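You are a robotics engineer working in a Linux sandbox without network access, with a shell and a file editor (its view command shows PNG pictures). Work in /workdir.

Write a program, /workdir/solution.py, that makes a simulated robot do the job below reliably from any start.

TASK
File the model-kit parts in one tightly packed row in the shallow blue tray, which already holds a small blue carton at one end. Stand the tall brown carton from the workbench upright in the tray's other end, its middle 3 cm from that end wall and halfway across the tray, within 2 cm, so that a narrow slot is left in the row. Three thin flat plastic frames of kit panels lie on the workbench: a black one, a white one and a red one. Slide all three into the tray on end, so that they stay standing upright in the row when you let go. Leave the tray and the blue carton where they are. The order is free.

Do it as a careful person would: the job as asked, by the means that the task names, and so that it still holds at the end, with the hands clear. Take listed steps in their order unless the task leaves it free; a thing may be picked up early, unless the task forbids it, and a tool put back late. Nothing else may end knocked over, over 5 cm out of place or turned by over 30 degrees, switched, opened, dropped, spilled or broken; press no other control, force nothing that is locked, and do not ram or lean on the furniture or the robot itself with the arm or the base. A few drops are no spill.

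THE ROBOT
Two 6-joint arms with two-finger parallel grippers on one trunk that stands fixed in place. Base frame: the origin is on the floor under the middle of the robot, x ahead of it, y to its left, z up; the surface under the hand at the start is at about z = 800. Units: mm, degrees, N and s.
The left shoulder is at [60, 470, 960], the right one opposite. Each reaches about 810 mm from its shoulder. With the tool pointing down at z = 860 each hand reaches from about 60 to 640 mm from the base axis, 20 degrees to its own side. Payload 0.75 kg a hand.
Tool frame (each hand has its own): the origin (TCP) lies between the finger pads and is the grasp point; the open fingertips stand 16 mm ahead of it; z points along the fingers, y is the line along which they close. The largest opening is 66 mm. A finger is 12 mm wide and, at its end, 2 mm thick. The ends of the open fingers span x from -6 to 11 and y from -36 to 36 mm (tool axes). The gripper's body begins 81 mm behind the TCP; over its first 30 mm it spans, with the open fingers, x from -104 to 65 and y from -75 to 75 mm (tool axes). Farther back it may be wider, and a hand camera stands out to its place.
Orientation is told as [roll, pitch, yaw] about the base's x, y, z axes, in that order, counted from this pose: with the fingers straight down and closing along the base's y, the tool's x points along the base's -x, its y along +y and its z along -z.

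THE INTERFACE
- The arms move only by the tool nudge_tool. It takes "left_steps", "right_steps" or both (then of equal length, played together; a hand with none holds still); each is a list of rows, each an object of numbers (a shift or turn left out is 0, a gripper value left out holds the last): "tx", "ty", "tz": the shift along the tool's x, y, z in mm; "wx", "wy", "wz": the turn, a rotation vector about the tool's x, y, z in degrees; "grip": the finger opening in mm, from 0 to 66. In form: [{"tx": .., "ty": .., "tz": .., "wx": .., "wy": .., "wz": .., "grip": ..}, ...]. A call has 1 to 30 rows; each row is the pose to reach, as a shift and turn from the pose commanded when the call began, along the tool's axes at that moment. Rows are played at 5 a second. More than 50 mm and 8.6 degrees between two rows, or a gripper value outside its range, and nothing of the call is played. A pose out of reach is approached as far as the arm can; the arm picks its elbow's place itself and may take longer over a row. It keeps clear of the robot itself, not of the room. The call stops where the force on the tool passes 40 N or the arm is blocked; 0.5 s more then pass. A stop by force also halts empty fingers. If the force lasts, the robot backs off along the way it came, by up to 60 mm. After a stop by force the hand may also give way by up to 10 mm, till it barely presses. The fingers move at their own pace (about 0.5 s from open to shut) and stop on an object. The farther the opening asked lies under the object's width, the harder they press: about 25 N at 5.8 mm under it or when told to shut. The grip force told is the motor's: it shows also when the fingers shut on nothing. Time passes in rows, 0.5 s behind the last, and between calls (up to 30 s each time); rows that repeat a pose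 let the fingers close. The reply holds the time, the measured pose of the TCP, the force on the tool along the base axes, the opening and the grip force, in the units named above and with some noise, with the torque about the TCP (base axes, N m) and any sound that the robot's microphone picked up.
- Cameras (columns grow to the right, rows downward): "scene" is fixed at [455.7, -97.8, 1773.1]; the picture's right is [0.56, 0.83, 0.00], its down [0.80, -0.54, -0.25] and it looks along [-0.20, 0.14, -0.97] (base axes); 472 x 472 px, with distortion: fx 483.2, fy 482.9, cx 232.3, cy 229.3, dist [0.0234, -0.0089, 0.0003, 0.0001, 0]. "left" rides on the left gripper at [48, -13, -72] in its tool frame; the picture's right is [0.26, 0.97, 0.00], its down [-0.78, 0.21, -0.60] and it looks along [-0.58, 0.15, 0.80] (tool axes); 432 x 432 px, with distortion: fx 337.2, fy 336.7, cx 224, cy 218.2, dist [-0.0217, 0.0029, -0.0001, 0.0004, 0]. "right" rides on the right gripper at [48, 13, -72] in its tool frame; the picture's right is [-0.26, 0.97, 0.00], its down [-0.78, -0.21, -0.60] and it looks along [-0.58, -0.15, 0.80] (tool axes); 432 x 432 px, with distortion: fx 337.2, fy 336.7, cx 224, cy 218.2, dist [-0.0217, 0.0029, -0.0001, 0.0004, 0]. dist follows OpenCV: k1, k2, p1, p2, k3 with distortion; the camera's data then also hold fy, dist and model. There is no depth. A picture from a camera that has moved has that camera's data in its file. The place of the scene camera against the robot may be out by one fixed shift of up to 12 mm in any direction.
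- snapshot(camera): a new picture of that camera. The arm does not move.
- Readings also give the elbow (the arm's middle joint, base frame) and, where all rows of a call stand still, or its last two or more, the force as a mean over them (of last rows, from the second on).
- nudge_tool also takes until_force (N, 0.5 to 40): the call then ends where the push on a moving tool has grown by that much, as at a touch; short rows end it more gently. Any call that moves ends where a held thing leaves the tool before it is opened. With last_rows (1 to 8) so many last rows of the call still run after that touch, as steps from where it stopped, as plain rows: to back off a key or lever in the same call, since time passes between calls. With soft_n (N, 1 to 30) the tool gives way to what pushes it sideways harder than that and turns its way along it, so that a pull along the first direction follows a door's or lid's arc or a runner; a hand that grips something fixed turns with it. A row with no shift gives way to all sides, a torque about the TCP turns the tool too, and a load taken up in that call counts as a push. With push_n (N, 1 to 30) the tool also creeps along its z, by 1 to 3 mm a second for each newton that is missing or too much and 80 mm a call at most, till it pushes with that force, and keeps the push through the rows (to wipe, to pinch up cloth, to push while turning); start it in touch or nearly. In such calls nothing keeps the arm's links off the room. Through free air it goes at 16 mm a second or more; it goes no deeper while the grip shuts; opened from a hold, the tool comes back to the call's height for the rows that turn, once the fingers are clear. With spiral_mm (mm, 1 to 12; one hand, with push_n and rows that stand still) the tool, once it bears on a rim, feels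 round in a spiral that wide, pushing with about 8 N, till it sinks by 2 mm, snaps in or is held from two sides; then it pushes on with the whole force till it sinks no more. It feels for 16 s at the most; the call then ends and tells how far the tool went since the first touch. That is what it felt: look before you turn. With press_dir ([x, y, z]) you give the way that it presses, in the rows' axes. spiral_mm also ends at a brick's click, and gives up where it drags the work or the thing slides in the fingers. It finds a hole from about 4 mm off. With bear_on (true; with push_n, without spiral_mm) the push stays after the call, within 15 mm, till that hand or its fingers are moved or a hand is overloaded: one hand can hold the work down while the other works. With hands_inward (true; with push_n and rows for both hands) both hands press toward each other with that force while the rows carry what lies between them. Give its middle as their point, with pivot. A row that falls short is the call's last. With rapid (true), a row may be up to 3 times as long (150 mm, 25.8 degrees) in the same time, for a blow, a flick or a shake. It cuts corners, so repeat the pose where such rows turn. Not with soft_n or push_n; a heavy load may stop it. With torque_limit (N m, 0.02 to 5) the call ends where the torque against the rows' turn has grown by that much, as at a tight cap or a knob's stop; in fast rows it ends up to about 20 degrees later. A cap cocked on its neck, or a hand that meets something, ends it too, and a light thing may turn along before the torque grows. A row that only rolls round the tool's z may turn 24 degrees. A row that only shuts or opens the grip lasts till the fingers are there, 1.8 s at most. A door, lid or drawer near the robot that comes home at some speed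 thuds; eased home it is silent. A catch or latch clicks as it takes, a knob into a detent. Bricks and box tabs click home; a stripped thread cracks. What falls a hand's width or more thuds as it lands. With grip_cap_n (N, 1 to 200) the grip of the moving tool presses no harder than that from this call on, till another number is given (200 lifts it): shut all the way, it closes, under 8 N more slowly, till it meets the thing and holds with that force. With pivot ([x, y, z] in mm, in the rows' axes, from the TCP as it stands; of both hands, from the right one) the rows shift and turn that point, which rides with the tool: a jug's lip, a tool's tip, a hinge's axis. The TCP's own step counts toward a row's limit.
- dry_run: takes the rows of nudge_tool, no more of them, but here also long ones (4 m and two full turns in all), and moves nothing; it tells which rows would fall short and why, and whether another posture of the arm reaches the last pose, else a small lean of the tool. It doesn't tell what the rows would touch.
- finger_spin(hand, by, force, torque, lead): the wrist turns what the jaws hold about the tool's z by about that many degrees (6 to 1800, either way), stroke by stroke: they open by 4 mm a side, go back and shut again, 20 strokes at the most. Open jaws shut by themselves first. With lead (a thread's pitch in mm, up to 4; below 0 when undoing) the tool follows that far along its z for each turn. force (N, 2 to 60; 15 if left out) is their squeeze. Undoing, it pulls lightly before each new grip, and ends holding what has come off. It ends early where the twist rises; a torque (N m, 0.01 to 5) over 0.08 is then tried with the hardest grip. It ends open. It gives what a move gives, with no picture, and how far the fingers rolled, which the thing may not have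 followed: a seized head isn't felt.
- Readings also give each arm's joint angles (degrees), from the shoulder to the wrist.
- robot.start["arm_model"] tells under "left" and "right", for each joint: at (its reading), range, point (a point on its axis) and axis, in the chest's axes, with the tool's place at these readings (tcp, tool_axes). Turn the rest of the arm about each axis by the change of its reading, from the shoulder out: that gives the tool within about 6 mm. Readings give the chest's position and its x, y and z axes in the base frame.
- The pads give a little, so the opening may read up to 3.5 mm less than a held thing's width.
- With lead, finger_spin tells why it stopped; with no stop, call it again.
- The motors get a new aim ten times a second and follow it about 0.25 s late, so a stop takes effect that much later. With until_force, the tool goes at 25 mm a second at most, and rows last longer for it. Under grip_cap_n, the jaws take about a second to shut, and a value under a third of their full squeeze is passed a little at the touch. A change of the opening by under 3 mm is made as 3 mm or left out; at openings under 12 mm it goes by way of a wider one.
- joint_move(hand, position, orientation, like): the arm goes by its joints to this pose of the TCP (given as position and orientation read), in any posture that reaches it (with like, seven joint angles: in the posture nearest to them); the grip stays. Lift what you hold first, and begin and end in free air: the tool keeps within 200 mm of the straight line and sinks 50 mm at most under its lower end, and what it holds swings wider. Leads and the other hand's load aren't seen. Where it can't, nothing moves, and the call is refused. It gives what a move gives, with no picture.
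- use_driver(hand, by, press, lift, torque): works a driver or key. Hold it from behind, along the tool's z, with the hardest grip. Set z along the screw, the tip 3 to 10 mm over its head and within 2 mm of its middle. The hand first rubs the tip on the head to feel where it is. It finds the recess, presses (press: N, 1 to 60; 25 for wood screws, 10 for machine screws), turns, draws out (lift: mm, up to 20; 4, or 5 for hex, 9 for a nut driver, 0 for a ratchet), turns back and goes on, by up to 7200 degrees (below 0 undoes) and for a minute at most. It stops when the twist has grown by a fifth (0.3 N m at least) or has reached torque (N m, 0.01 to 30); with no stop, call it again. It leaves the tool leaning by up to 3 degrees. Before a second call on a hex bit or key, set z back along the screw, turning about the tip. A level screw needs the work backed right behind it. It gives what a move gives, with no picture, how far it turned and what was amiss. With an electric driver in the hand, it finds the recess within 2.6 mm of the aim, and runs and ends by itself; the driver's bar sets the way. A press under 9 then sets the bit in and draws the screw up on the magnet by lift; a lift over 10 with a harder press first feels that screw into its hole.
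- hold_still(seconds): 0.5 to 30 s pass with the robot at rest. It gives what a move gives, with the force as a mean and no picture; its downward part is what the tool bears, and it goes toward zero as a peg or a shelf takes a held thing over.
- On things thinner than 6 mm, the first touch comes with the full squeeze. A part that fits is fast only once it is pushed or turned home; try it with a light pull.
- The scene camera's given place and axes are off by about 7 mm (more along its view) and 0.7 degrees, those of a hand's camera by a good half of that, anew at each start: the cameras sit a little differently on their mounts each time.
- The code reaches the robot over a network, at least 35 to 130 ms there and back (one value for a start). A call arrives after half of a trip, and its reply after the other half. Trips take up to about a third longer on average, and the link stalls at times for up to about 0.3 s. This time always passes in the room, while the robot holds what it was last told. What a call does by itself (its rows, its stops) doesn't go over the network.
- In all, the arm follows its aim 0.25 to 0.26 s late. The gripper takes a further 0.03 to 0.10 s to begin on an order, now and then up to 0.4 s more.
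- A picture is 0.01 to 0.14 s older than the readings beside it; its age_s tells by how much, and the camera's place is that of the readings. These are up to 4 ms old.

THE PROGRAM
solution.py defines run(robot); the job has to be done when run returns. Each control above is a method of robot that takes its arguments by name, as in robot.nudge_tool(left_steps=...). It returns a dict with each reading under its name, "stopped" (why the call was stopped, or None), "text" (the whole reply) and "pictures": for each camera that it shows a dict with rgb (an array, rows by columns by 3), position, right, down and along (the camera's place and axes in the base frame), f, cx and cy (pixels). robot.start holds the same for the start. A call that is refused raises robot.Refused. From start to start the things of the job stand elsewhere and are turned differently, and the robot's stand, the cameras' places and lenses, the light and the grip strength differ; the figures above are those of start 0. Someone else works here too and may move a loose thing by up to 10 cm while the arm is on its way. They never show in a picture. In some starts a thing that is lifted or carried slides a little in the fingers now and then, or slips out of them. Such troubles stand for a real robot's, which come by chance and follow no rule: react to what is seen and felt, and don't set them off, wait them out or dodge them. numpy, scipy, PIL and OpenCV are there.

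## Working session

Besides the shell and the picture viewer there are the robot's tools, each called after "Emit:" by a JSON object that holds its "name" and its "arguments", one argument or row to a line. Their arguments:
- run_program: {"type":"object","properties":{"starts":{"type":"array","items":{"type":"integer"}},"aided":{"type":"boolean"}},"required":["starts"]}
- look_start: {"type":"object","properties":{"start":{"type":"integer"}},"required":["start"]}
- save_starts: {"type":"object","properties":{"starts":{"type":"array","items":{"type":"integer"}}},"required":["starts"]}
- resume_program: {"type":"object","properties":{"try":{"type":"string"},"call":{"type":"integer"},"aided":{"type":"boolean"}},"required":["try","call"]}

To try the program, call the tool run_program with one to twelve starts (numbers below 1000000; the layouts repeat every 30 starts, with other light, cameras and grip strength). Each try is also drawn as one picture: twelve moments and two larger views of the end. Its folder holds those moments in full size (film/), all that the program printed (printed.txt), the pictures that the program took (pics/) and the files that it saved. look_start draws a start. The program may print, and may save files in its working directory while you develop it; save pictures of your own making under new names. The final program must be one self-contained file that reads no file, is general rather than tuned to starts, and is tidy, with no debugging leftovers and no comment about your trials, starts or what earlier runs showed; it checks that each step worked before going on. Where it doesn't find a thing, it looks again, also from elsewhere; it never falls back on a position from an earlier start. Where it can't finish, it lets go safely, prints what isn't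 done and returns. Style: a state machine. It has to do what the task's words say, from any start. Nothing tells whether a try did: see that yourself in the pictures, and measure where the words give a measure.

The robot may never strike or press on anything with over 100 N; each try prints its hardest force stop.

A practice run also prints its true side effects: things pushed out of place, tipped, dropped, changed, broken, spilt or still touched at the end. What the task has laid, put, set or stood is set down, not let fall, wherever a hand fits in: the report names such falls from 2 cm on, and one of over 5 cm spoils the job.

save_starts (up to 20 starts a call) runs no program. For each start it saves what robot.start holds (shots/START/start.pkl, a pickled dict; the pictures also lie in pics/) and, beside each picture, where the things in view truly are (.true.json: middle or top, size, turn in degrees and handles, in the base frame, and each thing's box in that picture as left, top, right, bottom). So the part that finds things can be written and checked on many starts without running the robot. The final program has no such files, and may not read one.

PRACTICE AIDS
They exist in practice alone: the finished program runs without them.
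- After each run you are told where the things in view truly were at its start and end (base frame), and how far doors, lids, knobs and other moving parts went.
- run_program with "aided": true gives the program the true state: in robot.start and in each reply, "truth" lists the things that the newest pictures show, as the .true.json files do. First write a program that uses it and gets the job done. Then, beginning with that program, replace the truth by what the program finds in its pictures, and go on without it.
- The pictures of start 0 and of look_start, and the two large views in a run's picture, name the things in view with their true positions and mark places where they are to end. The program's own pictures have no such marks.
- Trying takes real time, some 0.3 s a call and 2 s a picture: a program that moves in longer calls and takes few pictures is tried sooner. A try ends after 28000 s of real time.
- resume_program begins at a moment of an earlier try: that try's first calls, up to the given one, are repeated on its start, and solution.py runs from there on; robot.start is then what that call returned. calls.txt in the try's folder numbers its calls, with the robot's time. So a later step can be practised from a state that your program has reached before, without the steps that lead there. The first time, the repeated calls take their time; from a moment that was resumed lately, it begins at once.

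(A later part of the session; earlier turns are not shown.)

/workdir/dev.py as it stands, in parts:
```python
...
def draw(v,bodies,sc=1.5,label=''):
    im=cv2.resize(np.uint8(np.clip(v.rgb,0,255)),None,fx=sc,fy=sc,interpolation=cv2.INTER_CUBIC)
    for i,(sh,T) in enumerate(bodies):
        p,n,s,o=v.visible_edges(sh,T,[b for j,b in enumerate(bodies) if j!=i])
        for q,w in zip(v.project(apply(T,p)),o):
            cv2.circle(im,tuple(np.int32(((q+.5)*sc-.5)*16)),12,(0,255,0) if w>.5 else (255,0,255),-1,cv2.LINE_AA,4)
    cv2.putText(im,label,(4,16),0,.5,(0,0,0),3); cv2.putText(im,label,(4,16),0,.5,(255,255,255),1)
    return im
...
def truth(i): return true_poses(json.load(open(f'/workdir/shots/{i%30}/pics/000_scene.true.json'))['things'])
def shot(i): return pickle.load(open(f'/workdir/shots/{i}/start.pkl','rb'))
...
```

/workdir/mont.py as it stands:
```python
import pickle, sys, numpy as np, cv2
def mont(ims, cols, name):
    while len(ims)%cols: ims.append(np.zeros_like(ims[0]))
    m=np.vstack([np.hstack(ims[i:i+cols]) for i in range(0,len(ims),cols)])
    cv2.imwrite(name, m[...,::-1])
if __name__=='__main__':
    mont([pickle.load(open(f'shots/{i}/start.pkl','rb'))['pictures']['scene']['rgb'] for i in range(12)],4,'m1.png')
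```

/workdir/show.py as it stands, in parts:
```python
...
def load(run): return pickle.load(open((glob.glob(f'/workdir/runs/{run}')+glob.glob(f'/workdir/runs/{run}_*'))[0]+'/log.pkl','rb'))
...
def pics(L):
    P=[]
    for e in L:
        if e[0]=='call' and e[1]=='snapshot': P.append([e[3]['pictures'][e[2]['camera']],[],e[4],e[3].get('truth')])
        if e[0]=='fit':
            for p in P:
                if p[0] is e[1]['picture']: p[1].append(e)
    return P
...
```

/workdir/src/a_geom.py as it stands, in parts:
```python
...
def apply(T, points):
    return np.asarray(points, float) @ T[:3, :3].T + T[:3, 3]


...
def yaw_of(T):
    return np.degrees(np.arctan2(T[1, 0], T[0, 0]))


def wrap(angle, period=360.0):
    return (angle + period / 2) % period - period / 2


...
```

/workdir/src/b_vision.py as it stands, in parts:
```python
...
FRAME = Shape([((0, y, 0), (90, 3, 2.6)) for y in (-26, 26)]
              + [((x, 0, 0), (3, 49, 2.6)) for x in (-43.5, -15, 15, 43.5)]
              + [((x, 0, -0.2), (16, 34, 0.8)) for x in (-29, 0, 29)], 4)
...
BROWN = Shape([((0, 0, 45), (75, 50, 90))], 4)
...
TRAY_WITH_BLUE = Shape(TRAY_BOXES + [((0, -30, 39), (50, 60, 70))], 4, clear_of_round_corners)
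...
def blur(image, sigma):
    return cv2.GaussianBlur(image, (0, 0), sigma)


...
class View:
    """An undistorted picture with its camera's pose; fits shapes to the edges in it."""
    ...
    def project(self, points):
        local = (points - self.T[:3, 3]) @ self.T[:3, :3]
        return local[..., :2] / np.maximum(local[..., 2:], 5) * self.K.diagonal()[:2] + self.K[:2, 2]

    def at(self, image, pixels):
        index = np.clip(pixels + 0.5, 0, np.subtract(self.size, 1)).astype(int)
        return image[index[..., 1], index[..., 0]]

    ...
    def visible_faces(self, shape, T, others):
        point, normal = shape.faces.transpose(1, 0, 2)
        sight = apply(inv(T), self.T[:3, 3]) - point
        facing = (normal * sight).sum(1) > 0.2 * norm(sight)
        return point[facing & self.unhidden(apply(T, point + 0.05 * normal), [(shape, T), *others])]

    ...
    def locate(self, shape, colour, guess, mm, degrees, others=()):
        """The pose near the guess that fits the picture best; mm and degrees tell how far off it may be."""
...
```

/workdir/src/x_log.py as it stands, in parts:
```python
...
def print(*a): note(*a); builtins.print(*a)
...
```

```bash
cd /workdir && cat src/c_arm.py src/exp3.py src/x_log.py dev.py show.py t_find.py
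```

```text
# ---------------------------------------------------------------- arms

OPEN = 66.0
TIP_CORNERS = np.array([(6.72, 0, 16), (-2.97, 0, 16)])
FLANGE_TO_TOOL = rot((0, -90, 0)) @ FINGERS_DOWN


class Trouble(Exception):
    """A step did not work."""


def tilted(tilt):
    """Fingers down and closing along y, then leaned so that they point towards +x."""
    return turn(y=-tilt) @ pose(FINGERS_DOWN)


def about(axis, angle):
    c, s = np.cos(np.radians(angle)), np.sin(np.radians(angle))
    i, j = (axis + 1) % 3, (axis + 2) % 3
    out = np.eye(3)
    out[i, i], out[i, j], out[j, i], out[j, j] = c, -s, s, c
    return out


class Arm:
    """One arm: kinematics, friction-compensated moves, and its hand camera."""

    def __init__(self, robot, hand):
        self.robot, self.hand = robot, hand
        model = robot.start["arm_model"][hand]
        points = np.array(model["point"])
        self.sign = round(model["axis"][0][2])
        self.shoulder = points[1] + robot.start["chest position"]
        self.upper, self.fore = norm(points[3] - points[1]), norm(points[5] - points[3])
        self.hand_length = norm(model["tcp"] - points[5])
        upper = (points[3] - points[1]) @ about(2, self.sign * model["at"][0])
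        self.crook = np.degrees(np.arctan2(upper[0], upper[2])) - model["at"][1]
        self.limits = np.delete(model["range"], 2, 0)
        self.lean, self.offset = np.eye(3), np.zeros(3)
        self.slack = np.zeros(6)
        self.read(robot.start)
        self.mount = inv(self.tool) @ View(robot.start["pictures"][hand]).T

    def read(self, reply):
        self.gap = reply[self.hand + "_finger_gap"]
        self.force = np.array(reply[self.hand + "_force"])
        angles = Rotation.from_euler("xyz", reply[self.hand + "_orientation"], degrees=True)
        self.reading = pose(angles.as_matrix() @ FINGERS_DOWN, reply[self.hand + "_position"])
        told = np.delete(reply[self.hand + "_joint angles"], 2)
        finer = self.joints_for(self.reading, told[4])
        self.joints = finer if finer is not None and np.abs(finer - told).max() < 2 else told

    @property
    def tool(self):
        """The tool's pose: the reading, corrected by what the hand camera last showed."""
        return pose(self.lean @ self.reading[:3, :3], self.reading[:3, 3] + self.offset)

    def correct(self, tool):
        self.lean, self.offset = tool[:3, :3] @ self.reading[:3, :3].T, tool[:3, 3] - self.reading[:3, 3]

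    def pose_at(self, q):
        waist = about(2, self.sign * q[0])
        upper, fore = waist @ about(1, q[1] + self.crook - 90), waist @ about(1, q[1] + q[2] - 90)
        flange = fore @ about(0, self.sign * q[3]) @ about(1, q[4]) @ about(0, self.sign * q[5])
        reach = upper[:, 0] * self.upper + fore[:, 0] * self.fore + flange[:, 0] * self.hand_length
        return pose(flange @ FLANGE_TO_TOOL, self.shoulder + reach)

    def joints_for(self, T, wrist=1):
        """Elbow-up joint angles for a pose, the wrist bent to the given side; None if out of reach."""
        x, y, z = T[:3, 3] - T[:3, 2] * self.hand_length - self.shoulder
        cosine = (x * x + y * y + z * z - self.upper ** 2 - self.fore ** 2) / (2 * self.upper * self.fore)
        if abs(cosine) > 1:
            return None
        bend = np.arccos(cosine)
        rise = np.arctan2(z, np.hypot(x, y)) + np.arctan2(self.fore * np.sin(bend), self.upper + self.fore * cosine)
        heading, rise, bend = np.degrees([np.arctan2(y, x), rise, bend])
        rest = (about(2, heading) @ about(1, bend - rise)).T @ T[:3, :3] @ FLANGE_TO_TOOL.T
        side = 1 if wrist >= 0 else -1
        roll, pitch, spin = np.degrees([np.arctan2(side * rest[1, 0], -side * rest[2, 0]),
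                                        side * np.arccos(np.clip(rest[0, 0], -1, 1)),
                                        np.arctan2(side * rest[0, 1], side * rest[0, 2])])
        q = np.array([self.sign * heading, 90 - self.crook - rise, bend + self.crook,
                      self.sign * roll, pitch, self.sign * spin])
        return q if np.all((q > self.limits[:, 0]) & (q < self.limits[:, 1])) else None

    def solve(self, T):
        q = self.joints_for(pose(self.lean.T @ T[:3, :3], T[:3, 3] - self.offset), self.joints[4])
        if q is None:
            raise Trouble(f"the {self.hand} arm cannot reach {np.round(T[:3, 3])}")
        return q

    def friction_band(self, q):
        """How far each joint's aim has to lie below and above its angle before the joint moves."""
        lever = (self.upper * np.sin(np.radians(q[1] + self.crook)) + self.fore * np.sin(np.radians(q[1] + q[2])))
        return (np.array([-0.15, -0.0056 * max(lever, 150), -0.85, -0.22, -0.3, -0.12]),
                np.array([0.15, -0.2, 0.08, 0.28, 0.28, 0.2]))

    def play(self, path, **options):
        """Follow a list of joint angles, leading each joint by its friction; tells why it stopped, if it did."""
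        for first in range(0, len(path), 30):
            origin = inv(self.pose_at(self.joints + self.slack))
            slack, before, run, rows = self.slack, self.joints, np.zeros(6), []
            for q in path[first:first + 30]:
                low, high = self.friction_band(q)
                step = q - before
                run = np.where(run * step >= 0, run, 0) + step
                wanted = np.where(run > 0, high, low)
                keep = (np.abs(run) < 0.06) | ((np.abs(run) < 1) & ((slack - wanted) * run > 0))
                slack, before = np.where(keep, slack, wanted), q
                change = origin @ self.pose_at(q + slack)
                rows.append(dict(zip(("tx", "ty", "tz", "wx", "wy", "wz"),
                                     map(float, (*change[:3, 3], *rotvec(change))))))
            reply = self.robot.nudge_tool(**{self.hand + "_steps": rows}, **options)
            self.read(reply)
            if reply["stopped"]:
                self.slack = np.clip(0, low, high)
                return reply["stopped"]
            self.slack = np.clip(before + slack - self.joints, np.where(run > 2, high - 0.4, low - 0.4),
                                 np.where(run < -2, low + 0.4, high + 0.4))
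        return None

    def in_rows(self, path, mm, degrees):
        """Thin a dense joint path to rows of at most that length, eased in and out."""
        poses = [self.pose_at(q) for q in path]
        steps = np.array([apart(a, b) for a, b in zip(poses, poses[1:])]) / (mm, degrees)
        swings = np.abs(np.diff(path, axis=0)).max(1) / (1.6 * degrees)
        clock = np.r_[0, np.cumsum(np.maximum(steps.max(1), swings) + 1e-6)]
        share = np.linspace(0, 1, int(1.3 * clock[-1]) + 2)[1:]
        ticks = clock[-1] * (share - 0.3 * np.sin(2 * np.pi * share) / (2 * np.pi))
        return np.array([np.interp(ticks, clock, column) for column in np.transpose(path)]).T

    def follow(self, path, mm=30.0, degrees=6.5):
        stopped = self.play(self.in_rows([self.joints, *path], mm, degrees))
        if stopped:
            raise Trouble(f"the {self.hand} arm was stopped: {stopped}")

    def line(self, T, mm=20.0):
        """Move the tool straight to a pose."""
        path = [self.solve(blend(self.tool, T, share)) for share in np.linspace(0, 1, 21)[1:]]
        if np.abs(np.diff([self.joints, *path], axis=0)).max() > 60:
            raise Trouble(f"the {self.hand} wrist would flip over")
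        self.follow(path, mm)

    def settle(self, T, mm=10.0, within=1.0, tries=4):
        """Move straight to a pose and trim until the reading agrees with it."""
        for _ in range(tries):
            self.line(T, mm)
            distance, angle = apart(self.tool, T)
            if distance < within and angle < 0.6 * within:
                break

    def grip(self, opening, cap=200):
        self.read(self.robot.nudge_tool(**{self.hand + "_steps": [{"grip": float(opening)}] * 2}, grip_cap_n=cap))

    def picture(self):
        return self.robot.snapshot(camera=self.hand)["pictures"][self.hand]

    def look(self):
        self.read(self.robot.hold_still(seconds=0.5))
        view = View(self.picture(), self.tool @ self.mount)
        view.mask_fingers(self.tool, self.gap)
        return view


def T_truth(things):
    out={}
    things=[t for t in things if 'centre' in t]
    for t in things:
        c=t['centre']
        if 'ballast' in t['name']: out['brown']=shift(c[0],c[1],c[2]-45)@turn(z=t['yaw'])
        if 'diodes' in t['name']: out['blue']=shift(c[0],c[1],804)@turn(z=t['yaw']+90)
        if 'parts tray' in t['name']: out['tray']=shift(c[0],c[1],800)@turn(z=t['yaw']+90)
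    fr=sorted([t for t in things if 'sprue' in t['name']],key=lambda t:t['centre'][1])
    for n,t in zip(('black','white','red'),fr): out[n]=shift(*t['centre'][:2],801.3)@turn(z=t['yaw']+90)
    return out
def level(arm,view,T,z):
    flat=shift(T[0,3],T[1,3],z)@turn(z=yaw_of(T))
    tool=flat@inv(T)@arm.tool
    back=shift(*(arm.tool[:2,3]-tool[:2,3]))
    arm.correct(back@tool); view.T=arm.tool@arm.mount
    note('level',arm.hand,rotvec(arm.lean),arm.offset)
    return back@flat
def swing(arm,T):
    q=arm.solve(T); note('swing',arm.hand,q)
    arm.follow(list(np.linspace(arm.joints,q,40)[1:]))
def pinch(tilt,x,z):
    G=tilted(tilt); c=apply(G,TIP_CORNERS)
    return shift(x-c[:,0].mean(),0,z-c[:,2].min())@G
def aim(arm,R,p,d,px=(0,-.15,1)):
    C=pose(R)@arm.mount
    return pose(R,p-apply(C,np.array(px)*d))
BOTH=Shape([(m,2*h) for m,h in zip(TRAY.middle,TRAY.half)]+[((0,-30,39),(50,60,70))],4,clear_of_round_corners)
def tr(robot):
    t=robot.snapshot(camera='scene')['truth']
    note('truth',[(x['name'][-4:],x['centre'],x['yaw'],x['tilt']) for x in t if 'centre' in x and any(w in x['name'] for w in ('ballast','sprue','diodes','parts tray'))])
    return T_truth(t)
def run(robot):
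    W=T_truth(robot.start['truth'])
    L,R=Arm(robot,'left'),Arm(robot,'right')
    for a in (L,R):
        a.mount,q=fit_camera_mount(robot.start['pictures'][a.hand],a.tool,a.gap); note('mount',a.mount[:3,3],q)
    B=W['brown']; G=pinch(35,0,70)
    swing(L,aim(L,B@G,apply(B,(0,0,80)),190,(0,-.4,1)))
    for T in (shift(-30,0,50),shift(-10,0,25),None):
        v=L.look(); f=v.locate(BROWN,'brown',B,12,4); B=level(L,v,f.T,800)
        if T is not None: L.settle(B@T@G); note('err',six(inv(B@T@G)@L.tool))
    L.settle(B@G); L.grip(0,15); note('gap',L.gap,L.force)
    H=inv(L.tool)@B
    L.line(shift(z=40)@L.tool); note(L.force,L.gap); L.look(); tr(robot)
    Y=W['tray']
    swing(R,aim(R,turn(z=25)@tilted(5),apply(Y,(0,15,35)),230))
    v=R.look(); f=v.locate(BOTH,'blue',Y,15,4); Yr=level(R,v,f.T,800)
    goal=shift(0,31,36)
    L.settle(Y@shift(0,60,40)@inv(H),20)
    rel=shift(0,60,40)
    for goal in (shift(0,32,33),shift(0,32,30),shift(0,33,15),shift(0,36.5,7),shift(0,37,1),None):
        v=R.look(); f=v.locate(BROWN,'brown',Yr@rel,8,3,[(BOTH,Yr)]); rel=inv(Yr)@f.T
        note('rel',six(rel),L.force); t=[x for x in LOG if x[0]=='call'][-1][3]['truth']; note([(x['centre'],x['yaw'],x['tilt']) for x in t if 'ballast' in x['name']])
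        if goal is None: break
        H=inv(L.tool)@Y@rel
        L.settle(Y@goal@inv(H),5,tries=1 if goal[2,3]<4 else 3)
    L.grip(57); L.line(shift(-10,0,40)@L.tool,8); L.grip(66); L.line(shift(-60,120,60)@L.tool)
    R.look(); W['brown']=tr(robot)['brown']
    R.line(shift(z=70)@R.tool)
    F=W['black']
    if abs(wrap(yaw_of(F)-20))>90: F=F@turn(z=180)
    G=pinch(30,-34,-1.3)
    swing(R,F@shift(-10,0,130)@G); R.line(F@shift(-10,0,55)@G)
    for T in (shift(0,0,14),shift(0,0,7),shift(z=-2),None):
        v=R.look(); f=v.locate(FRAME,'black',F,10,3); F=level(R,v,f.T,801.3); note('rel',six(inv(F)@R.tool@inv(G)),R.force)
        if T is not None: R.settle(F@T@G,6,tries=3 if T[2,3]>0 else 1)
    R.grip(0,10); note('gap',R.gap,R.force)
    H=inv(R.tool)@F
    def inhand(H):
        v=R.look(); f=v.locate(FRAME,'black',R.tool@H,3,3); H=inv(R.tool)@f.T; note('inhand',six(G@H),R.gap); return v,H
    v,H=inhand(H)
    R.line(shift(z=20)@R.tool,6); v,H=inhand(H)
    R.line(shift(z=180)@R.tool)
    hang=pose(np.array([[0,0,-1],[1,0,0],[0,-1,0.]]).T)@shift(-45)
    swing(R,Y@shift(0,-20,160)@hang@inv(H)); v,H=inhand(H)
    swing(L,aim(L,turn(z=-15)@tilted(25),apply(Y,(0,8,70)),200))
    R.line(Y@shift(0,-8,112)@hang@inv(H))
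    Yr=Y
    for goal in ((0,-6,100),(0,-4,84),(0,9,84),(0,10,64),(0,10,30),(0,10,6),None):
        v,H=inhand(H)
        f=v.locate(BOTH,'blue',Yr,10,3,[(FRAME_SLAB,R.tool@H),(BROWN,Yr@inv(Y)@W['brown'])]); Yr=level(R,v,f.T,800)
        note('foot',six(inv(Yr)@R.tool@H@inv(hang))); t=[x for x in LOG if x[0]=='call'][-1][3]['truth']; note([(x['centre'],x['yaw'],x['tilt']) for x in t if 'sprue' in x['name']])
        L.look()
        if goal is None: break
        R.settle(Yr@shift(*goal)@hang@inv(H),5,tries=3)
    R.grip(64); R.look(); R.line(shift(0,-25,15)@R.tool,6); R.line(shift(0,20,70)@R.tool); R.look(); L.look(); tr(robot)

# ---- development logging (not part of the final program)
import pickle, traceback, builtins
LOG = []
class Logged:
    def __init__(s, robot):
        s.robot = robot; s.start = robot.start; s.Refused = robot.Refused; s.n = 0
        LOG.append(('call', 'start', {}, robot.start, 0))
    def __getattr__(s, n):
        f = getattr(s.robot, n)
        def g(**k):
            r = f(**k); s.n += 1
            rr = dict(r)
            if 'truth' in rr: rr['truth'] = [t for t in rr['truth'] if any(w in t['name'] for w in ('ballast', 'sprue', 'diodes', 'parts tray'))]
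            LOG.append(('call', n, k, rr, s.n)); return r
        return g
def note(*a):
    with np.printoptions(precision=1, suppress=True, linewidth=200):
        LOG.append(('note', ' '.join(('%.2f' % x) if isinstance(x, float) else str(x) for x in a)))
def six(T): return np.r_[T[:3, 3], rotvec(T)]
def _name(shape): return [k for k, v in globals().items() if v is shape][:1] or [[(m, 2 * h) for m, h in zip(shape.middle, shape.half)]]
_init, _locate, _mask = View.__init__, View.locate, View.mask_fingers
def _init2(s, picture, camera=None):
    _init(s, picture, camera); s.rec = dict(picture=picture, T=s.T, mask=None)
def _mask2(s, tool, gap):
    _mask(s, tool, gap); s.rec['mask'] = (inv(s.T) @ tool, gap)
def _locate2(s, shape, colour, guess, mm, degrees, others=(), **k):
    f = _locate(s, shape, colour, guess, mm, degrees, others, **k)
    LOG.append(('fit', s.rec, s.T, _name(shape)[0], colour, guess, mm, degrees, [(_name(a)[0], T) for a, T in others], f.T, f.edges, f.colour, f.spread))
    return f
View.__init__, View.locate, View.mask_fingers = _init2, _locate2, _mask2
def print(*a): note(*a); builtins.print(*a)
_run = run
def run(robot):
    try: _run(Logged(robot))
    except Exception: print(traceback.format_exc()[-700:])
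    finally: pickle.dump(LOG, open('log.pkl', 'wb'))
import pickle, json, glob, time, sys
for f in sorted(glob.glob('/workdir/src/[a-z]_*.py')):
    if not f.split('/')[-1].startswith(('x_','z_')): exec(compile(open(f).read(),f,'exec'))
from mont import mont
np.set_printoptions(precision=1,suppress=True,linewidth=200)
def rpose(r,h): return pose(Rotation.from_euler('xyz', r[h+'_orientation'], degrees=True).as_matrix() @ FINGERS_DOWN, r[h+'_position'])
def draw(v,bodies,sc=1.5,label=''):
    im=cv2.resize(np.uint8(np.clip(v.rgb,0,255)),None,fx=sc,fy=sc,interpolation=cv2.INTER_CUBIC)
    for i,(sh,T) in enumerate(bodies):
        p,n,s,o=v.visible_edges(sh,T,[b for j,b in enumerate(bodies) if j!=i])
        for q,w in zip(v.project(apply(T,p)),o):
            cv2.circle(im,tuple(np.int32(((q+.5)*sc-.5)*16)),12,(0,255,0) if w>.5 else (255,0,255),-1,cv2.LINE_AA,4)
    cv2.putText(im,label,(4,16),0,.5,(0,0,0),3); cv2.putText(im,label,(4,16),0,.5,(255,255,255),1)
    return im
def true_poses(things):
    out={}
    things=[t for t in things if 'centre' in t]
    for t in things:
        c=t['centre']
        if 'ballast' in t['name']: out['brown']=shift(c[0],c[1],c[2]-45)@turn(z=t['yaw'])
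        if 'diodes' in t['name']: out['blue']=shift(c[0],c[1],804)@turn(z=t['yaw']+90)
        if 'parts tray' in t['name']: out['tray']=shift(c[0],c[1],800)@turn(z=t['yaw']+90)
    fr=sorted([t for t in things if 'sprue' in t['name']],key=lambda t:t['centre'][1])
    for n,t in zip(('black','white','red'),fr): out[n]=shift(*t['centre'][:2],801.5)@turn(z=t['yaw']+90)
    return out
def truth(i): return true_poses(json.load(open(f'/workdir/shots/{i%30}/pics/000_scene.true.json'))['things'])
def shot(i): return pickle.load(open(f'/workdir/shots/{i}/start.pkl','rb'))
def six(T): return np.r_[T[:3,3],rotvec(T)]
from dev import *
BOTH=Shape([(m,2*h) for m,h in zip(TRAY.middle,TRAY.half)]+[((0,-30,39),(50,60,70))],4,clear_of_round_corners)
def shp(n): return globals()[n] if isinstance(n,str) else Shape(n,4,clear_of_round_corners)
def load(run): return pickle.load(open((glob.glob(f'/workdir/runs/{run}')+glob.glob(f'/workdir/runs/{run}_*'))[0]+'/log.pkl','rb'))
def mkview(e):
    v=View(e[1]['picture'],e[2])
    if e[1]['mask']: v.mask_fingers(e[2]@e[1]['mask'][0],e[1]['mask'][1])
    return v
def pics(L):
    P=[]
    for e in L:
        if e[0]=='call' and e[1]=='snapshot': P.append([e[3]['pictures'][e[2]['camera']],[],e[4],e[3].get('truth')])
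        if e[0]=='fit':
            for p in P:
                if p[0] is e[1]['picture']: p[1].append(e)
    return P
def text(L,fits=True):
    k=-1; out=[]
    for e in L:
        if e[0]=='call' and e[1]=='snapshot': k+=1; n=e[4]
        if e[0]=='call' and e[3].get('stopped'): out.append(f'STOP {e[4]} {e[3]["stopped"]}')
        if e[0]=='note': out.append(f'#{k} '+e[1])
        if e[0]=='fit' and fits: out.append(f'#{k} c{n} fit {e[3] if isinstance(e[3],str) else "*"} {e[4]} {e[10]:.2f} {e[11]:.2f}')
    return out
if __name__=='__main__':
    L=load(sys.argv[1])
    if len(sys.argv)==2: print('\n'.join(text(L)))
    else:
        P=pics(L); ims=[]; ids=eval('np.r_['+sys.argv[2]+']'); sc=float(sys.argv[3]) if len(sys.argv)>3 else 1
        for i in ids:
            p,fs,n,_=P[i]
            if fs:
                v=mkview(fs[-1]); last={(str(e[3]),e[4]):e for e in fs}; fs=list(last.values())
                im=draw(v,[(shp(e[3]),v.T@inv(e[2])@e[9]) for e in fs],sc,f'#{i} '+' '.join('%.2f'%e[10] for e in fs))
            else: im=draw(View(p),[],sc,f'#{i}')
            ims.append(cv2.resize(im,(int(432*sc),)*2))
        mont(ims,min(len(ims),int(4.4/sc)),'/workdir/m1.png')
from dev import *
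from multiprocessing import Pool
cv2.setNumThreads(1)
def one(i):
    v=View(shot(i)['pictures']['scene']); W=truth(i); o=f'{i}'; t=time.time(); bad=False; S=[]
    TH=(('tray',TRAY_WITH_BLUE,'blue',800,25,360),('brown',BROWN,'brown',800,90,180),*[(c,FRAME,c,801.3,1,180) for c in ('black','white','red')])
    ref={n:v.locate(sh,c,W[n],(8,8,4),(.7,.7,1.5)) for n,sh,c,z,rim,per in TH}
    for n,sh,c,z,rim,per in TH:
        f=v.find(sh,c,z,rim,.7); r=ref[n]
        if f is None:
            S.append((n,False,0,0))
            if r.edges>.6: o+=f' | {n} none (ref {r.edges:.2f} {r.colour:.2f})'; bad=True
            continue
        d=f.T[:2,3]-r.T[:2,3]; dy=wrap(yaw_of(f.T)-yaw_of(W[n]),per)
        ok=norm(d)<5 and abs(dy)<4; S.append((n,ok,f.edges,f.colour))
        if not ok: bad=True; o+=f' | {n} {d} {dy:.0f} {f.edges:.2f} {f.colour:.2f} (ref {r.edges:.2f} {r.colour:.2f})'
    return bad,o+' %.1fs'%(time.time()-t),S
if __name__=='__main__':
    R=Pool(2).map(one,range(40))
    for b,o,S in R:
        if b: print(o)
    for k in range(5): print(R[0][2][k][0],sum(r[2][k][1] for r in R),[np.round(100*np.percentile([r[2][k][j] for r in R if r[2][k][1]],[0,10,50])) for j in (2,3)])
```

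View /workdir/start0/pics/000_scene.png

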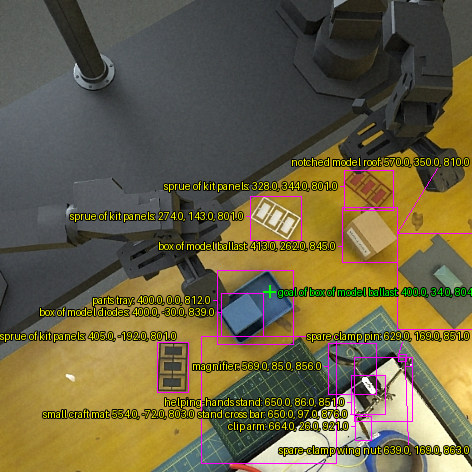

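```bash
cd /workdir && ls runs/005_start0 runs/005_start0/film && cat > t2.py <<'E'
from dev import *
for i in range(30):
    W=truth(i); t=W['tray'][:2,3]
    print(i,'tray',t.round(),'brown',W['brown'][:2,3].round() if 'brown' in W else None,*[f'{c[0]} {W[c][:2,3].round()} {wrap(yaw_of(W[c]),180):.0f}' for c in ('black','white','red') if c in W])
print(shot(0)['arm_model']['right'])
E
python3 t2.py; python3 show.py 005 '0:40' 0.62
```

```text
runs/005_start0:
calls.txt
film
film.png
log.pkl
pics
printed.txt
solution.py

runs/005_start0/film:
00_0s.png
01_11s.png
02_22s.png
03_33s.png
04_43s.png
05_57s.png
06_70s.png
07_91s.png
08_101s.png
09_114s.png
10_136s.png
11_140s.png
0 tray [400.   0.] brown [413. 262.] b [ 405. -192.] -35 w [274. 143.] 24 r [328. 344.] 13
1 tray [450.   0.] brown [528. 209.] b [ 320. -224.] -77 w [359. 147.] -82 r [354. 378.] 82
2 tray [400. -50.] brown [410. 165.] b [ 264. -339.] -87 w [269.  29.] 50 r [325. 339.] 51
3 tray [400. -50.] brown [404. 156.] b [ 284. -350.] -54 w [252. 132.] -21 r [367. 264.] -31
4 tray [400.   0.] brown [420. 276.] b [296. -27.] -83 w [282. 238.] 68 r [294. 361.] 45
5 tray [400. -50.] brown [392. 229.] b [ 315. -312.] -24 w [372. 112.] -55 r [268. 193.] 23
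6 tray [400. -50.] brown [448. 107.] b [ 237. -154.] -77 w [264. 125.] 38 r [277. 272.] -9
7 tray [500. -50.] brown [416. 204.] b [ 445. -188.] -31 w [397.   7.] -84 r [334. 144.] 85
8 tray [400. -50.] brown [420. 159.] b [ 407. -262.] 54 w [256. 149.] -48 r [355. 237.] 69
9 tray [ 450. -100.] brown [459.  51.] b [ 443. -300.] -42 w [357.  48.] -75 r [400. 194.] 53
10 tray [400. -50.] brown [311. 230.] b [ 289. -190.] -49 w [263.  94.] 31 r [300. 327.] -15
11 tray [ 400. -100.] brown [372. 110.] b [ 317. -279.] -1 w [325.  21.] -2 r [308. 219.] -84
12 tray [450. -50.] brown [410. 184.] b [ 452. -194.] -20 w [300.  85.] -53 r [445. 305.] -31
13 tray [ 400. -100.] brown [386. 160.] b [ 267. -382.] -23 w [323.  20.] -16 r [263. 156.] -14
14 tray [450.   0.] brown [461. 127.] b [ 380. -293.] -73 w [416. 232.] 54 r [373. 328.] -3
15 tray [400.   0.] brown [359. 200.] b [ 299. -260.] 81 w [277.  96.] 9 r [279. 298.] 82
16 tray [450. -50.] brown [414. 134.] b [335. -78.] 25 w [310. 213.] 13 r [383. 316.] -37
17 tray [ 400. -100.] brown [448.  97.] b [ 403. -258.] -59 w [311.  31.] -72 r [335. 286.] -46
18 tray [ 450. -100.] brown [479.  75.] b [ 298. -358.] 84 w [309. -23.] -33 r [356. 123.] -27
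19 tray [450.   0.] brown [523. 198.] b [ 353. -157.] 77 w [303. 157.] 19 r [403. 355.] -20
20 tray [400. -50.] brown [415.  83.] b [ 414. -204.] -26 w [285.  94.] 57 r [348. 261.] 80
21 tray [400.   0.] brown [368. 122.] b [ 264. -284.] 62 w [259. 137.] -40 r [394. 255.] -37
22 tray [400. -50.] brown [418.  92.] b [ 310. -232.] 59 w [283.  22.] -62 r [261. 197.] 53
23 tray [ 400. -100.] brown [403. 198.] b [ 376. -288.] 66 w [265.  72.] 14 r [269. 237.] 4
24 tray [400.   0.] brown [295. 248.] b [ 307. -164.] 10 w [380. 111.] 0 r [385. 289.] 3
25 tray [400.   0.] brown [455. 171.] b [ 309. -236.] -77 w [276. 278.] -88 r [404. 293.] 29
26 tray [400. -50.] brown [394. 188.] b [ 263. -292.] 33 w [283. 174.] 56 r [309. 271.] 13
27 tray [450.   0.] brown [441. 140.] b [ 373. -191.] -6 w [345. 251.] -72 r [364. 351.] -80
28 tray [400. -50.] brown [447. 163.] b [ 302. -341.] -3 w [296. 215.] -68 r [263. 357.] 3
29 tray [400. -50.] brown [363. 215.] b [270. -93.] 63 w [254.  80.] -20 r [291. 296.] 12
{'at': [61.09, 21.19, 0.0, 61.6, 0.06, 97.79, 61.1], 'range': [[-175.0, 175.0], [-104.0, 70.0], [0.0, 0.0], [2.0, 178.0], [-175.0, 175.0], [-105.0, 126.0], [-175.0, 175.0]], 'point': [[60.0, -470.0, -48.1], [60.0, -470.0, 0.0], [60.0, -470.0, 0.0], [139.3, -326.5, 258.2], [235.2, -152.8, 283.3], [283.2, -65.9, 295.9], [282.6, -66.8, 191.1]], 'axis': [[0.0, 0.0, 1.0], [-0.8754, 0.4835, 0.0], [0.0, 0.0, 0.0], [-0.8754, 0.4835, 0.0], [0.4796, 0.8684, 0.1255], [-0.8754, 0.4833, 0.001], [-0.0058, -0.0084, -0.9999]], 'slides': [False, False, False, False, False, False, False], 'tcp': [282.1, -67.6, 96.1], 'tool_axes': [[-1.0, 0.001, 0.005], [0.0009, 1.0, -0.0084], [-0.005, -0.0084, -1.0]]}Traceback (most recent call last):
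  File "/workdir/show.py", line 31, in <module>
    p,fs,n,_=P[i]
             ~^^^
IndexError: list index out of range
```

```bash
cd /workdir && python3 -c "
from show import *
print(len(pics(load('005'))))"; python3 show.py 005 '0:36' 0.62
```

```text
39
```

View /workdir/m1.png

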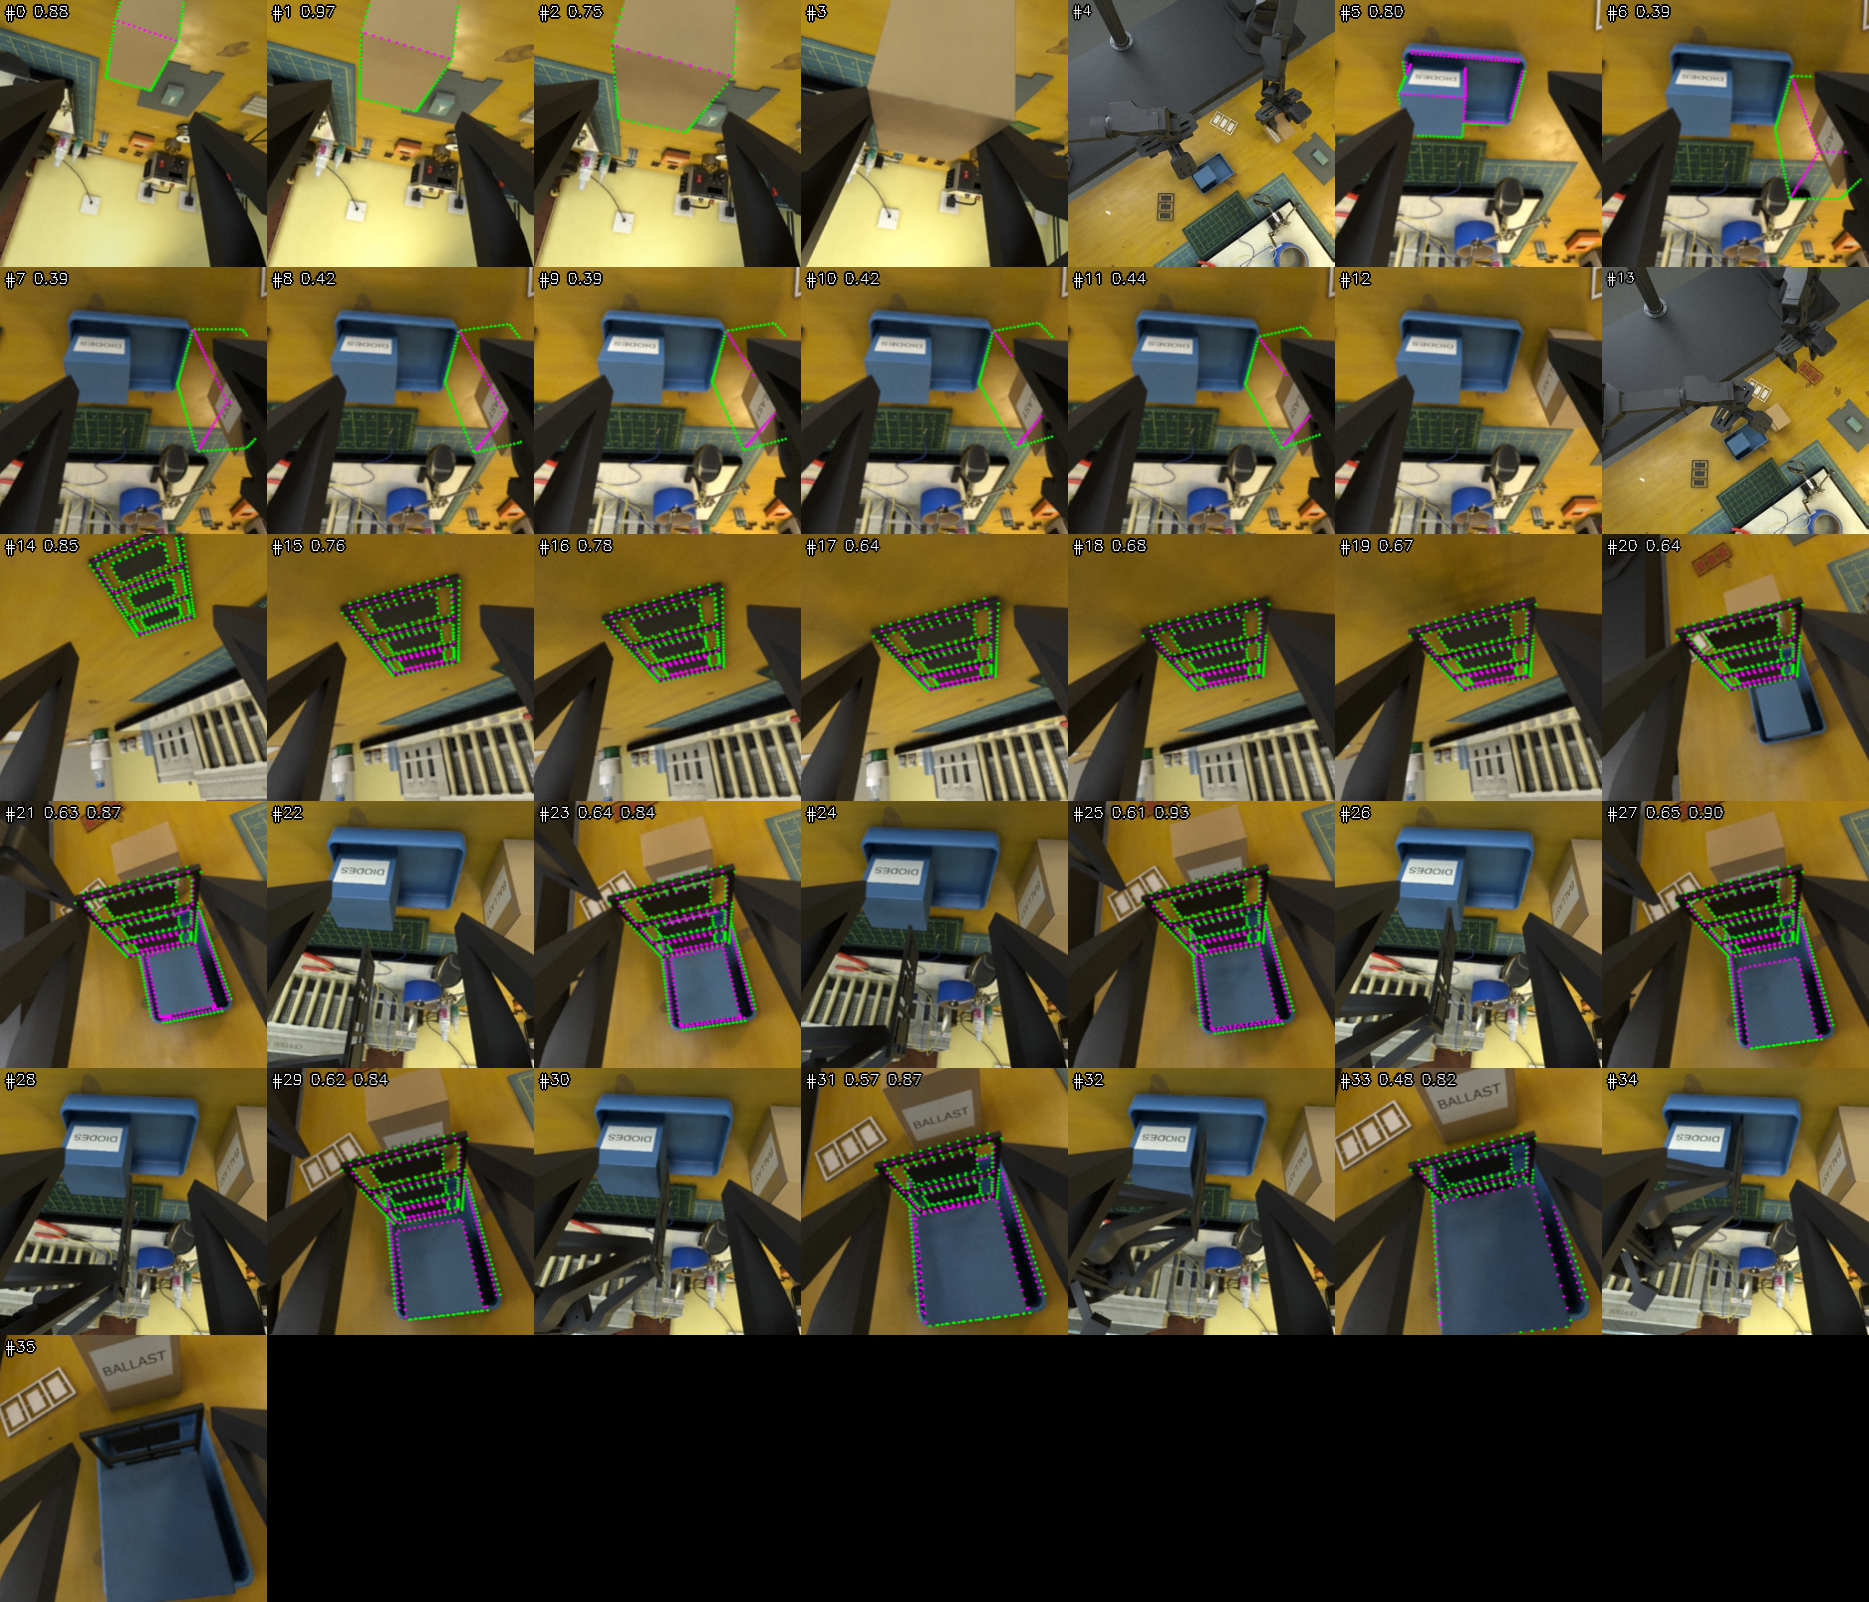

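```bash
cd /workdir && cat > t3.py <<'E'
from dev import *
from multiprocessing import Pool
cv2.setNumThreads(1)
def one(i):
    v=View(shot(i)['pictures']['scene']); W=truth(i); out={}
    TH=(('tray',TRAY_WITH_BLUE,'blue'),('brown',BROWN,'brown'),*[(c,FRAME,c) for c in ('black','white','red')])
    r,g,b=cv2.split(blur(v.rgb,.7)); tot=r+g+b+20
    ref=np.median(tot[v.colours['bench']>.5])
    F=np.dstack([tot/np.percentile(tot,70),tot/ref,(r-g)/tot,(b+6)/tot])
    out['bench']=np.median(F[v.colours['bench']>.5],0)
    for n,sh,c in TH:
        f=v.locate(sh,c,W[n],(8,8,4),(.7,.7,1.5))
        if f.edges>.8:
            out[n]=np.median(v.at(F,v.project(apply(f.T,v.visible_faces(sh,f.T,())))),0)
            if n=='tray':
                P=np.array([(x,y,0) for x in (-12,0,12) for y in (-12,0,12)])
                a=np.median(v.at(F,v.project(apply(f.T,P+(0,-30,74)))),0); b2=np.median(v.at(F,v.project(apply(f.T,P+(0,30,74)))),0)
                out['top/floor']=np.r_[a[0]/b2[0],a[1:]]
    return out,v.T[:3,3]
if __name__=='__main__':
    R=Pool(2).map(one,range(40))
    np.set_printoptions(precision=2)
    print(np.percentile([r[1] for r in R],[0,50,100],axis=0))
    for n in ('bench','tray','top/floor','brown','black','white','red'):
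        A=np.array([r[0][n] for r in R if n in r[0]]); print(n,len(A),*[np.percentile(A[:,j],[0,10,50,90,100]) for j in range(4)])
E
OMP_NUM_THREADS=1 python3 t3.py; python3 - <<'E'
import sys; sys.path.insert(0,'/workdir')
from show import *
L=load('005')
s=set()
for e in L:
    if e[0]=='call' and 'out of reach' in e[3].get('text',''): print(e[3]['text'][:500]); break
for e in L:
    if e[0]=='call' and e[1]=='nudge_tool': print(e[3]['text'][:300], list(e[3])); break
import collections
tall=collections.defaultdict(list)
for i in range(30):
    W=truth(i)
    seen={}
    for c in ('scene','left','right'):
        for t in json.load(open(f'/workdir/shots/{i}/pics/000_{c}.true.json'))['things']:
            if 'centre' in t: seen[t['name'],tuple(t['centre'])]=t
    for (n,c),t in seen.items():
        if c[0]-W['tray'][0,3]<230 and not any(w in n for w in ('sprue','ballast','diodes','parts tray')): tall[n].append(np.r_[np.array(c)-W['tray'][:3,3],t['size']])
for n,v in tall.items(): print(n,len(v),np.min(v,0),np.max(v,0))
E
```

```text
[[ -21.4 -480.8 1704.3]
 [ 595.7   -0.3 1808. ]
 [ 742.1  483.  2191.9]]
bench 40 [0.99 1.   1.02 1.08 1.16] [1. 1. 1. 1. 1.] [0.05 0.07 0.08 0.1  0.12] [0.11 0.12 0.15 0.17 0.18]
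tray 12 [0.62 0.62 0.68 0.81 0.94] [0.6  0.61 0.65 0.78 0.85] [-0.1  -0.1  -0.08 -0.08 -0.07] [0.38 0.39 0.41 0.42 0.43]
top/floor 12 [1.05 1.18 1.4  1.67 1.81] [0.78 0.86 0.94 0.97 0.98] [-0.1  -0.1  -0.09 -0.08 -0.08] [0.4  0.4  0.41 0.43 0.43]
brown 29 [0.78 0.99 1.18 1.35 1.48] [0.77 0.98 1.14 1.28 1.35] [0.04 0.05 0.06 0.1  0.15] [0.15 0.19 0.23 0.24 0.25]
black 40 [0.54 0.57 0.68 0.75 0.88] [0.52 0.57 0.66 0.75 0.83] [0.01 0.03 0.05 0.07 0.11] [0.14 0.17 0.23 0.27 0.28]
white 38 [1.26 1.3  1.47 1.63 1.85] [1.27 1.31 1.43 1.55 1.59] [0.   0.01 0.02 0.04 0.04] [0.26 0.27 0.28 0.3  0.31]
red 35 [0.64 0.66 0.75 0.87 0.92] [0.61 0.66 0.73 0.81 0.87] [0.11 0.13 0.17 0.19 0.2 ] [0.12 0.14 0.15 0.18 0.21]
time: 27.1
left_position: [397.7, 123.7, 926.3]
left_orientation: [1.7, -35.5, -0.3]
left_force: [-7.5, 15.0, -2.0]
left_torque: [-0.33, -0.05, -0.24]
left_finger_gap: 48.6
left_finger_force: 15.1
left_joint angles: [57.7, 18.0, 0.0, 99.3, -40.5, 51.1, 80.9]
left_elbow: [140.0, 344.1, 1227.0]
left hand out of reach, approached as far as the arm can: row 9 (row 9: the arm would meet the other arm; short by 10.0 mm and 0.0 degrees)
right_position: [328.3, 3.7, 974.1]
right_orientation: [0.7, -6.3,
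time: 2.3
left_position: [347.9, 257.3, 984.9]
left_orientation: [-0.9, -35.6, 0.9]
left_force: [9.8, -9.5, 1.7]
left_torque: [0.24, 0.22, 0.28]
left_finger_gap: 66.0
left_finger_force: 0.1
left_joint angles: [50.9, -11.9, 0.0, 125.1, -36.7, 48.5, 71.9]
left_elbow: [57.8, 473.0, 1266.3]
right_positi ['stopped', 'text', 'time', 'left_position', 'left_orientation', 'left_force', 'left_torque', 'left_finger_gap', 'left_finger_force', 'left_joint angles', 'left_elbow', 'right_position', 'right_orientation', 'right_force', 'right_torque', 'right_finger_gap', 'right_finger_force', 'right_joint angles', 'right_elbow', "left joints allow a turn about the tool's z of", 'chest position', 'chest axes', 'truth', 'pictures']Traceback (most recent call last):
  File "<stdin>", line 18, in <module>
KeyError: 'size'
```

```bash
cd /workdir && python3 - <<'E'
import sys; sys.path.insert(0,'/workdir')
from dev import *
import collections
tall=collections.defaultdict(list)
for i in range(30):
    W=truth(i)
    seen={}
    for c in ('scene','left','right'):
        for t in json.load(open(f'/workdir/shots/{i}/pics/000_{c}.true.json'))['things']:
            if 'centre' in t: seen[t['name'],tuple(t['centre'])]=t
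    for (n,c),t in seen.items():
        if i==0 and 'ballast' in n: print(t)
        if c[0]-W['tray'][0,3]<230 and not any(w in n for w in ('sprue','ballast','diodes','parts tray')): tall[n].append(np.r_[np.array(c)-W['tray'][:3,3]])
for n,v in tall.items(): print(n,len(v),np.min(v,0),np.max(v,0))
ims=[]
for i in range(24):
    p=shot(i)['pictures']['scene']; ims.append(cv2.resize(draw(View(p),[],1,f'{i} {np.round(p["position"])}'),(330,330),interpolation=cv2.INTER_AREA))
mont(ims,6,'m1.png')
E
```

```text
{'name': 'box of model ballast', 'centre': [413.0, 262.0, 845.0], 'size': [75.0, 50.0, 90.0], 'yaw': 0.0, 'tilt': 0, 'foot_top_z': [800.0, 890.0]}
notched model roof 17 [170. 350.  10.] [170. 350.  10.]
small craft mat 29 [154. -72.   3.] [154. -72.   3.]
magnifier 29 [169.  84.  56.] [169.  85.  56.]
spare clamp pin 14 [229. 169.  51.] [229. 169.  51.]
model entrance steps 6 [130. 510.   6.] [130. 510.   6.]
green circuit board 2 [225. 452.   1.] [225. 452.   1.]
magnifier wing nut 21 [225.  80.  86.] [226.  81.  86.]
cotton rag 2 [-47. 878.   1.] [-47. 878.   1.]
wire spool 6 [130. 766.  15.] [171. 901.  15.]
```

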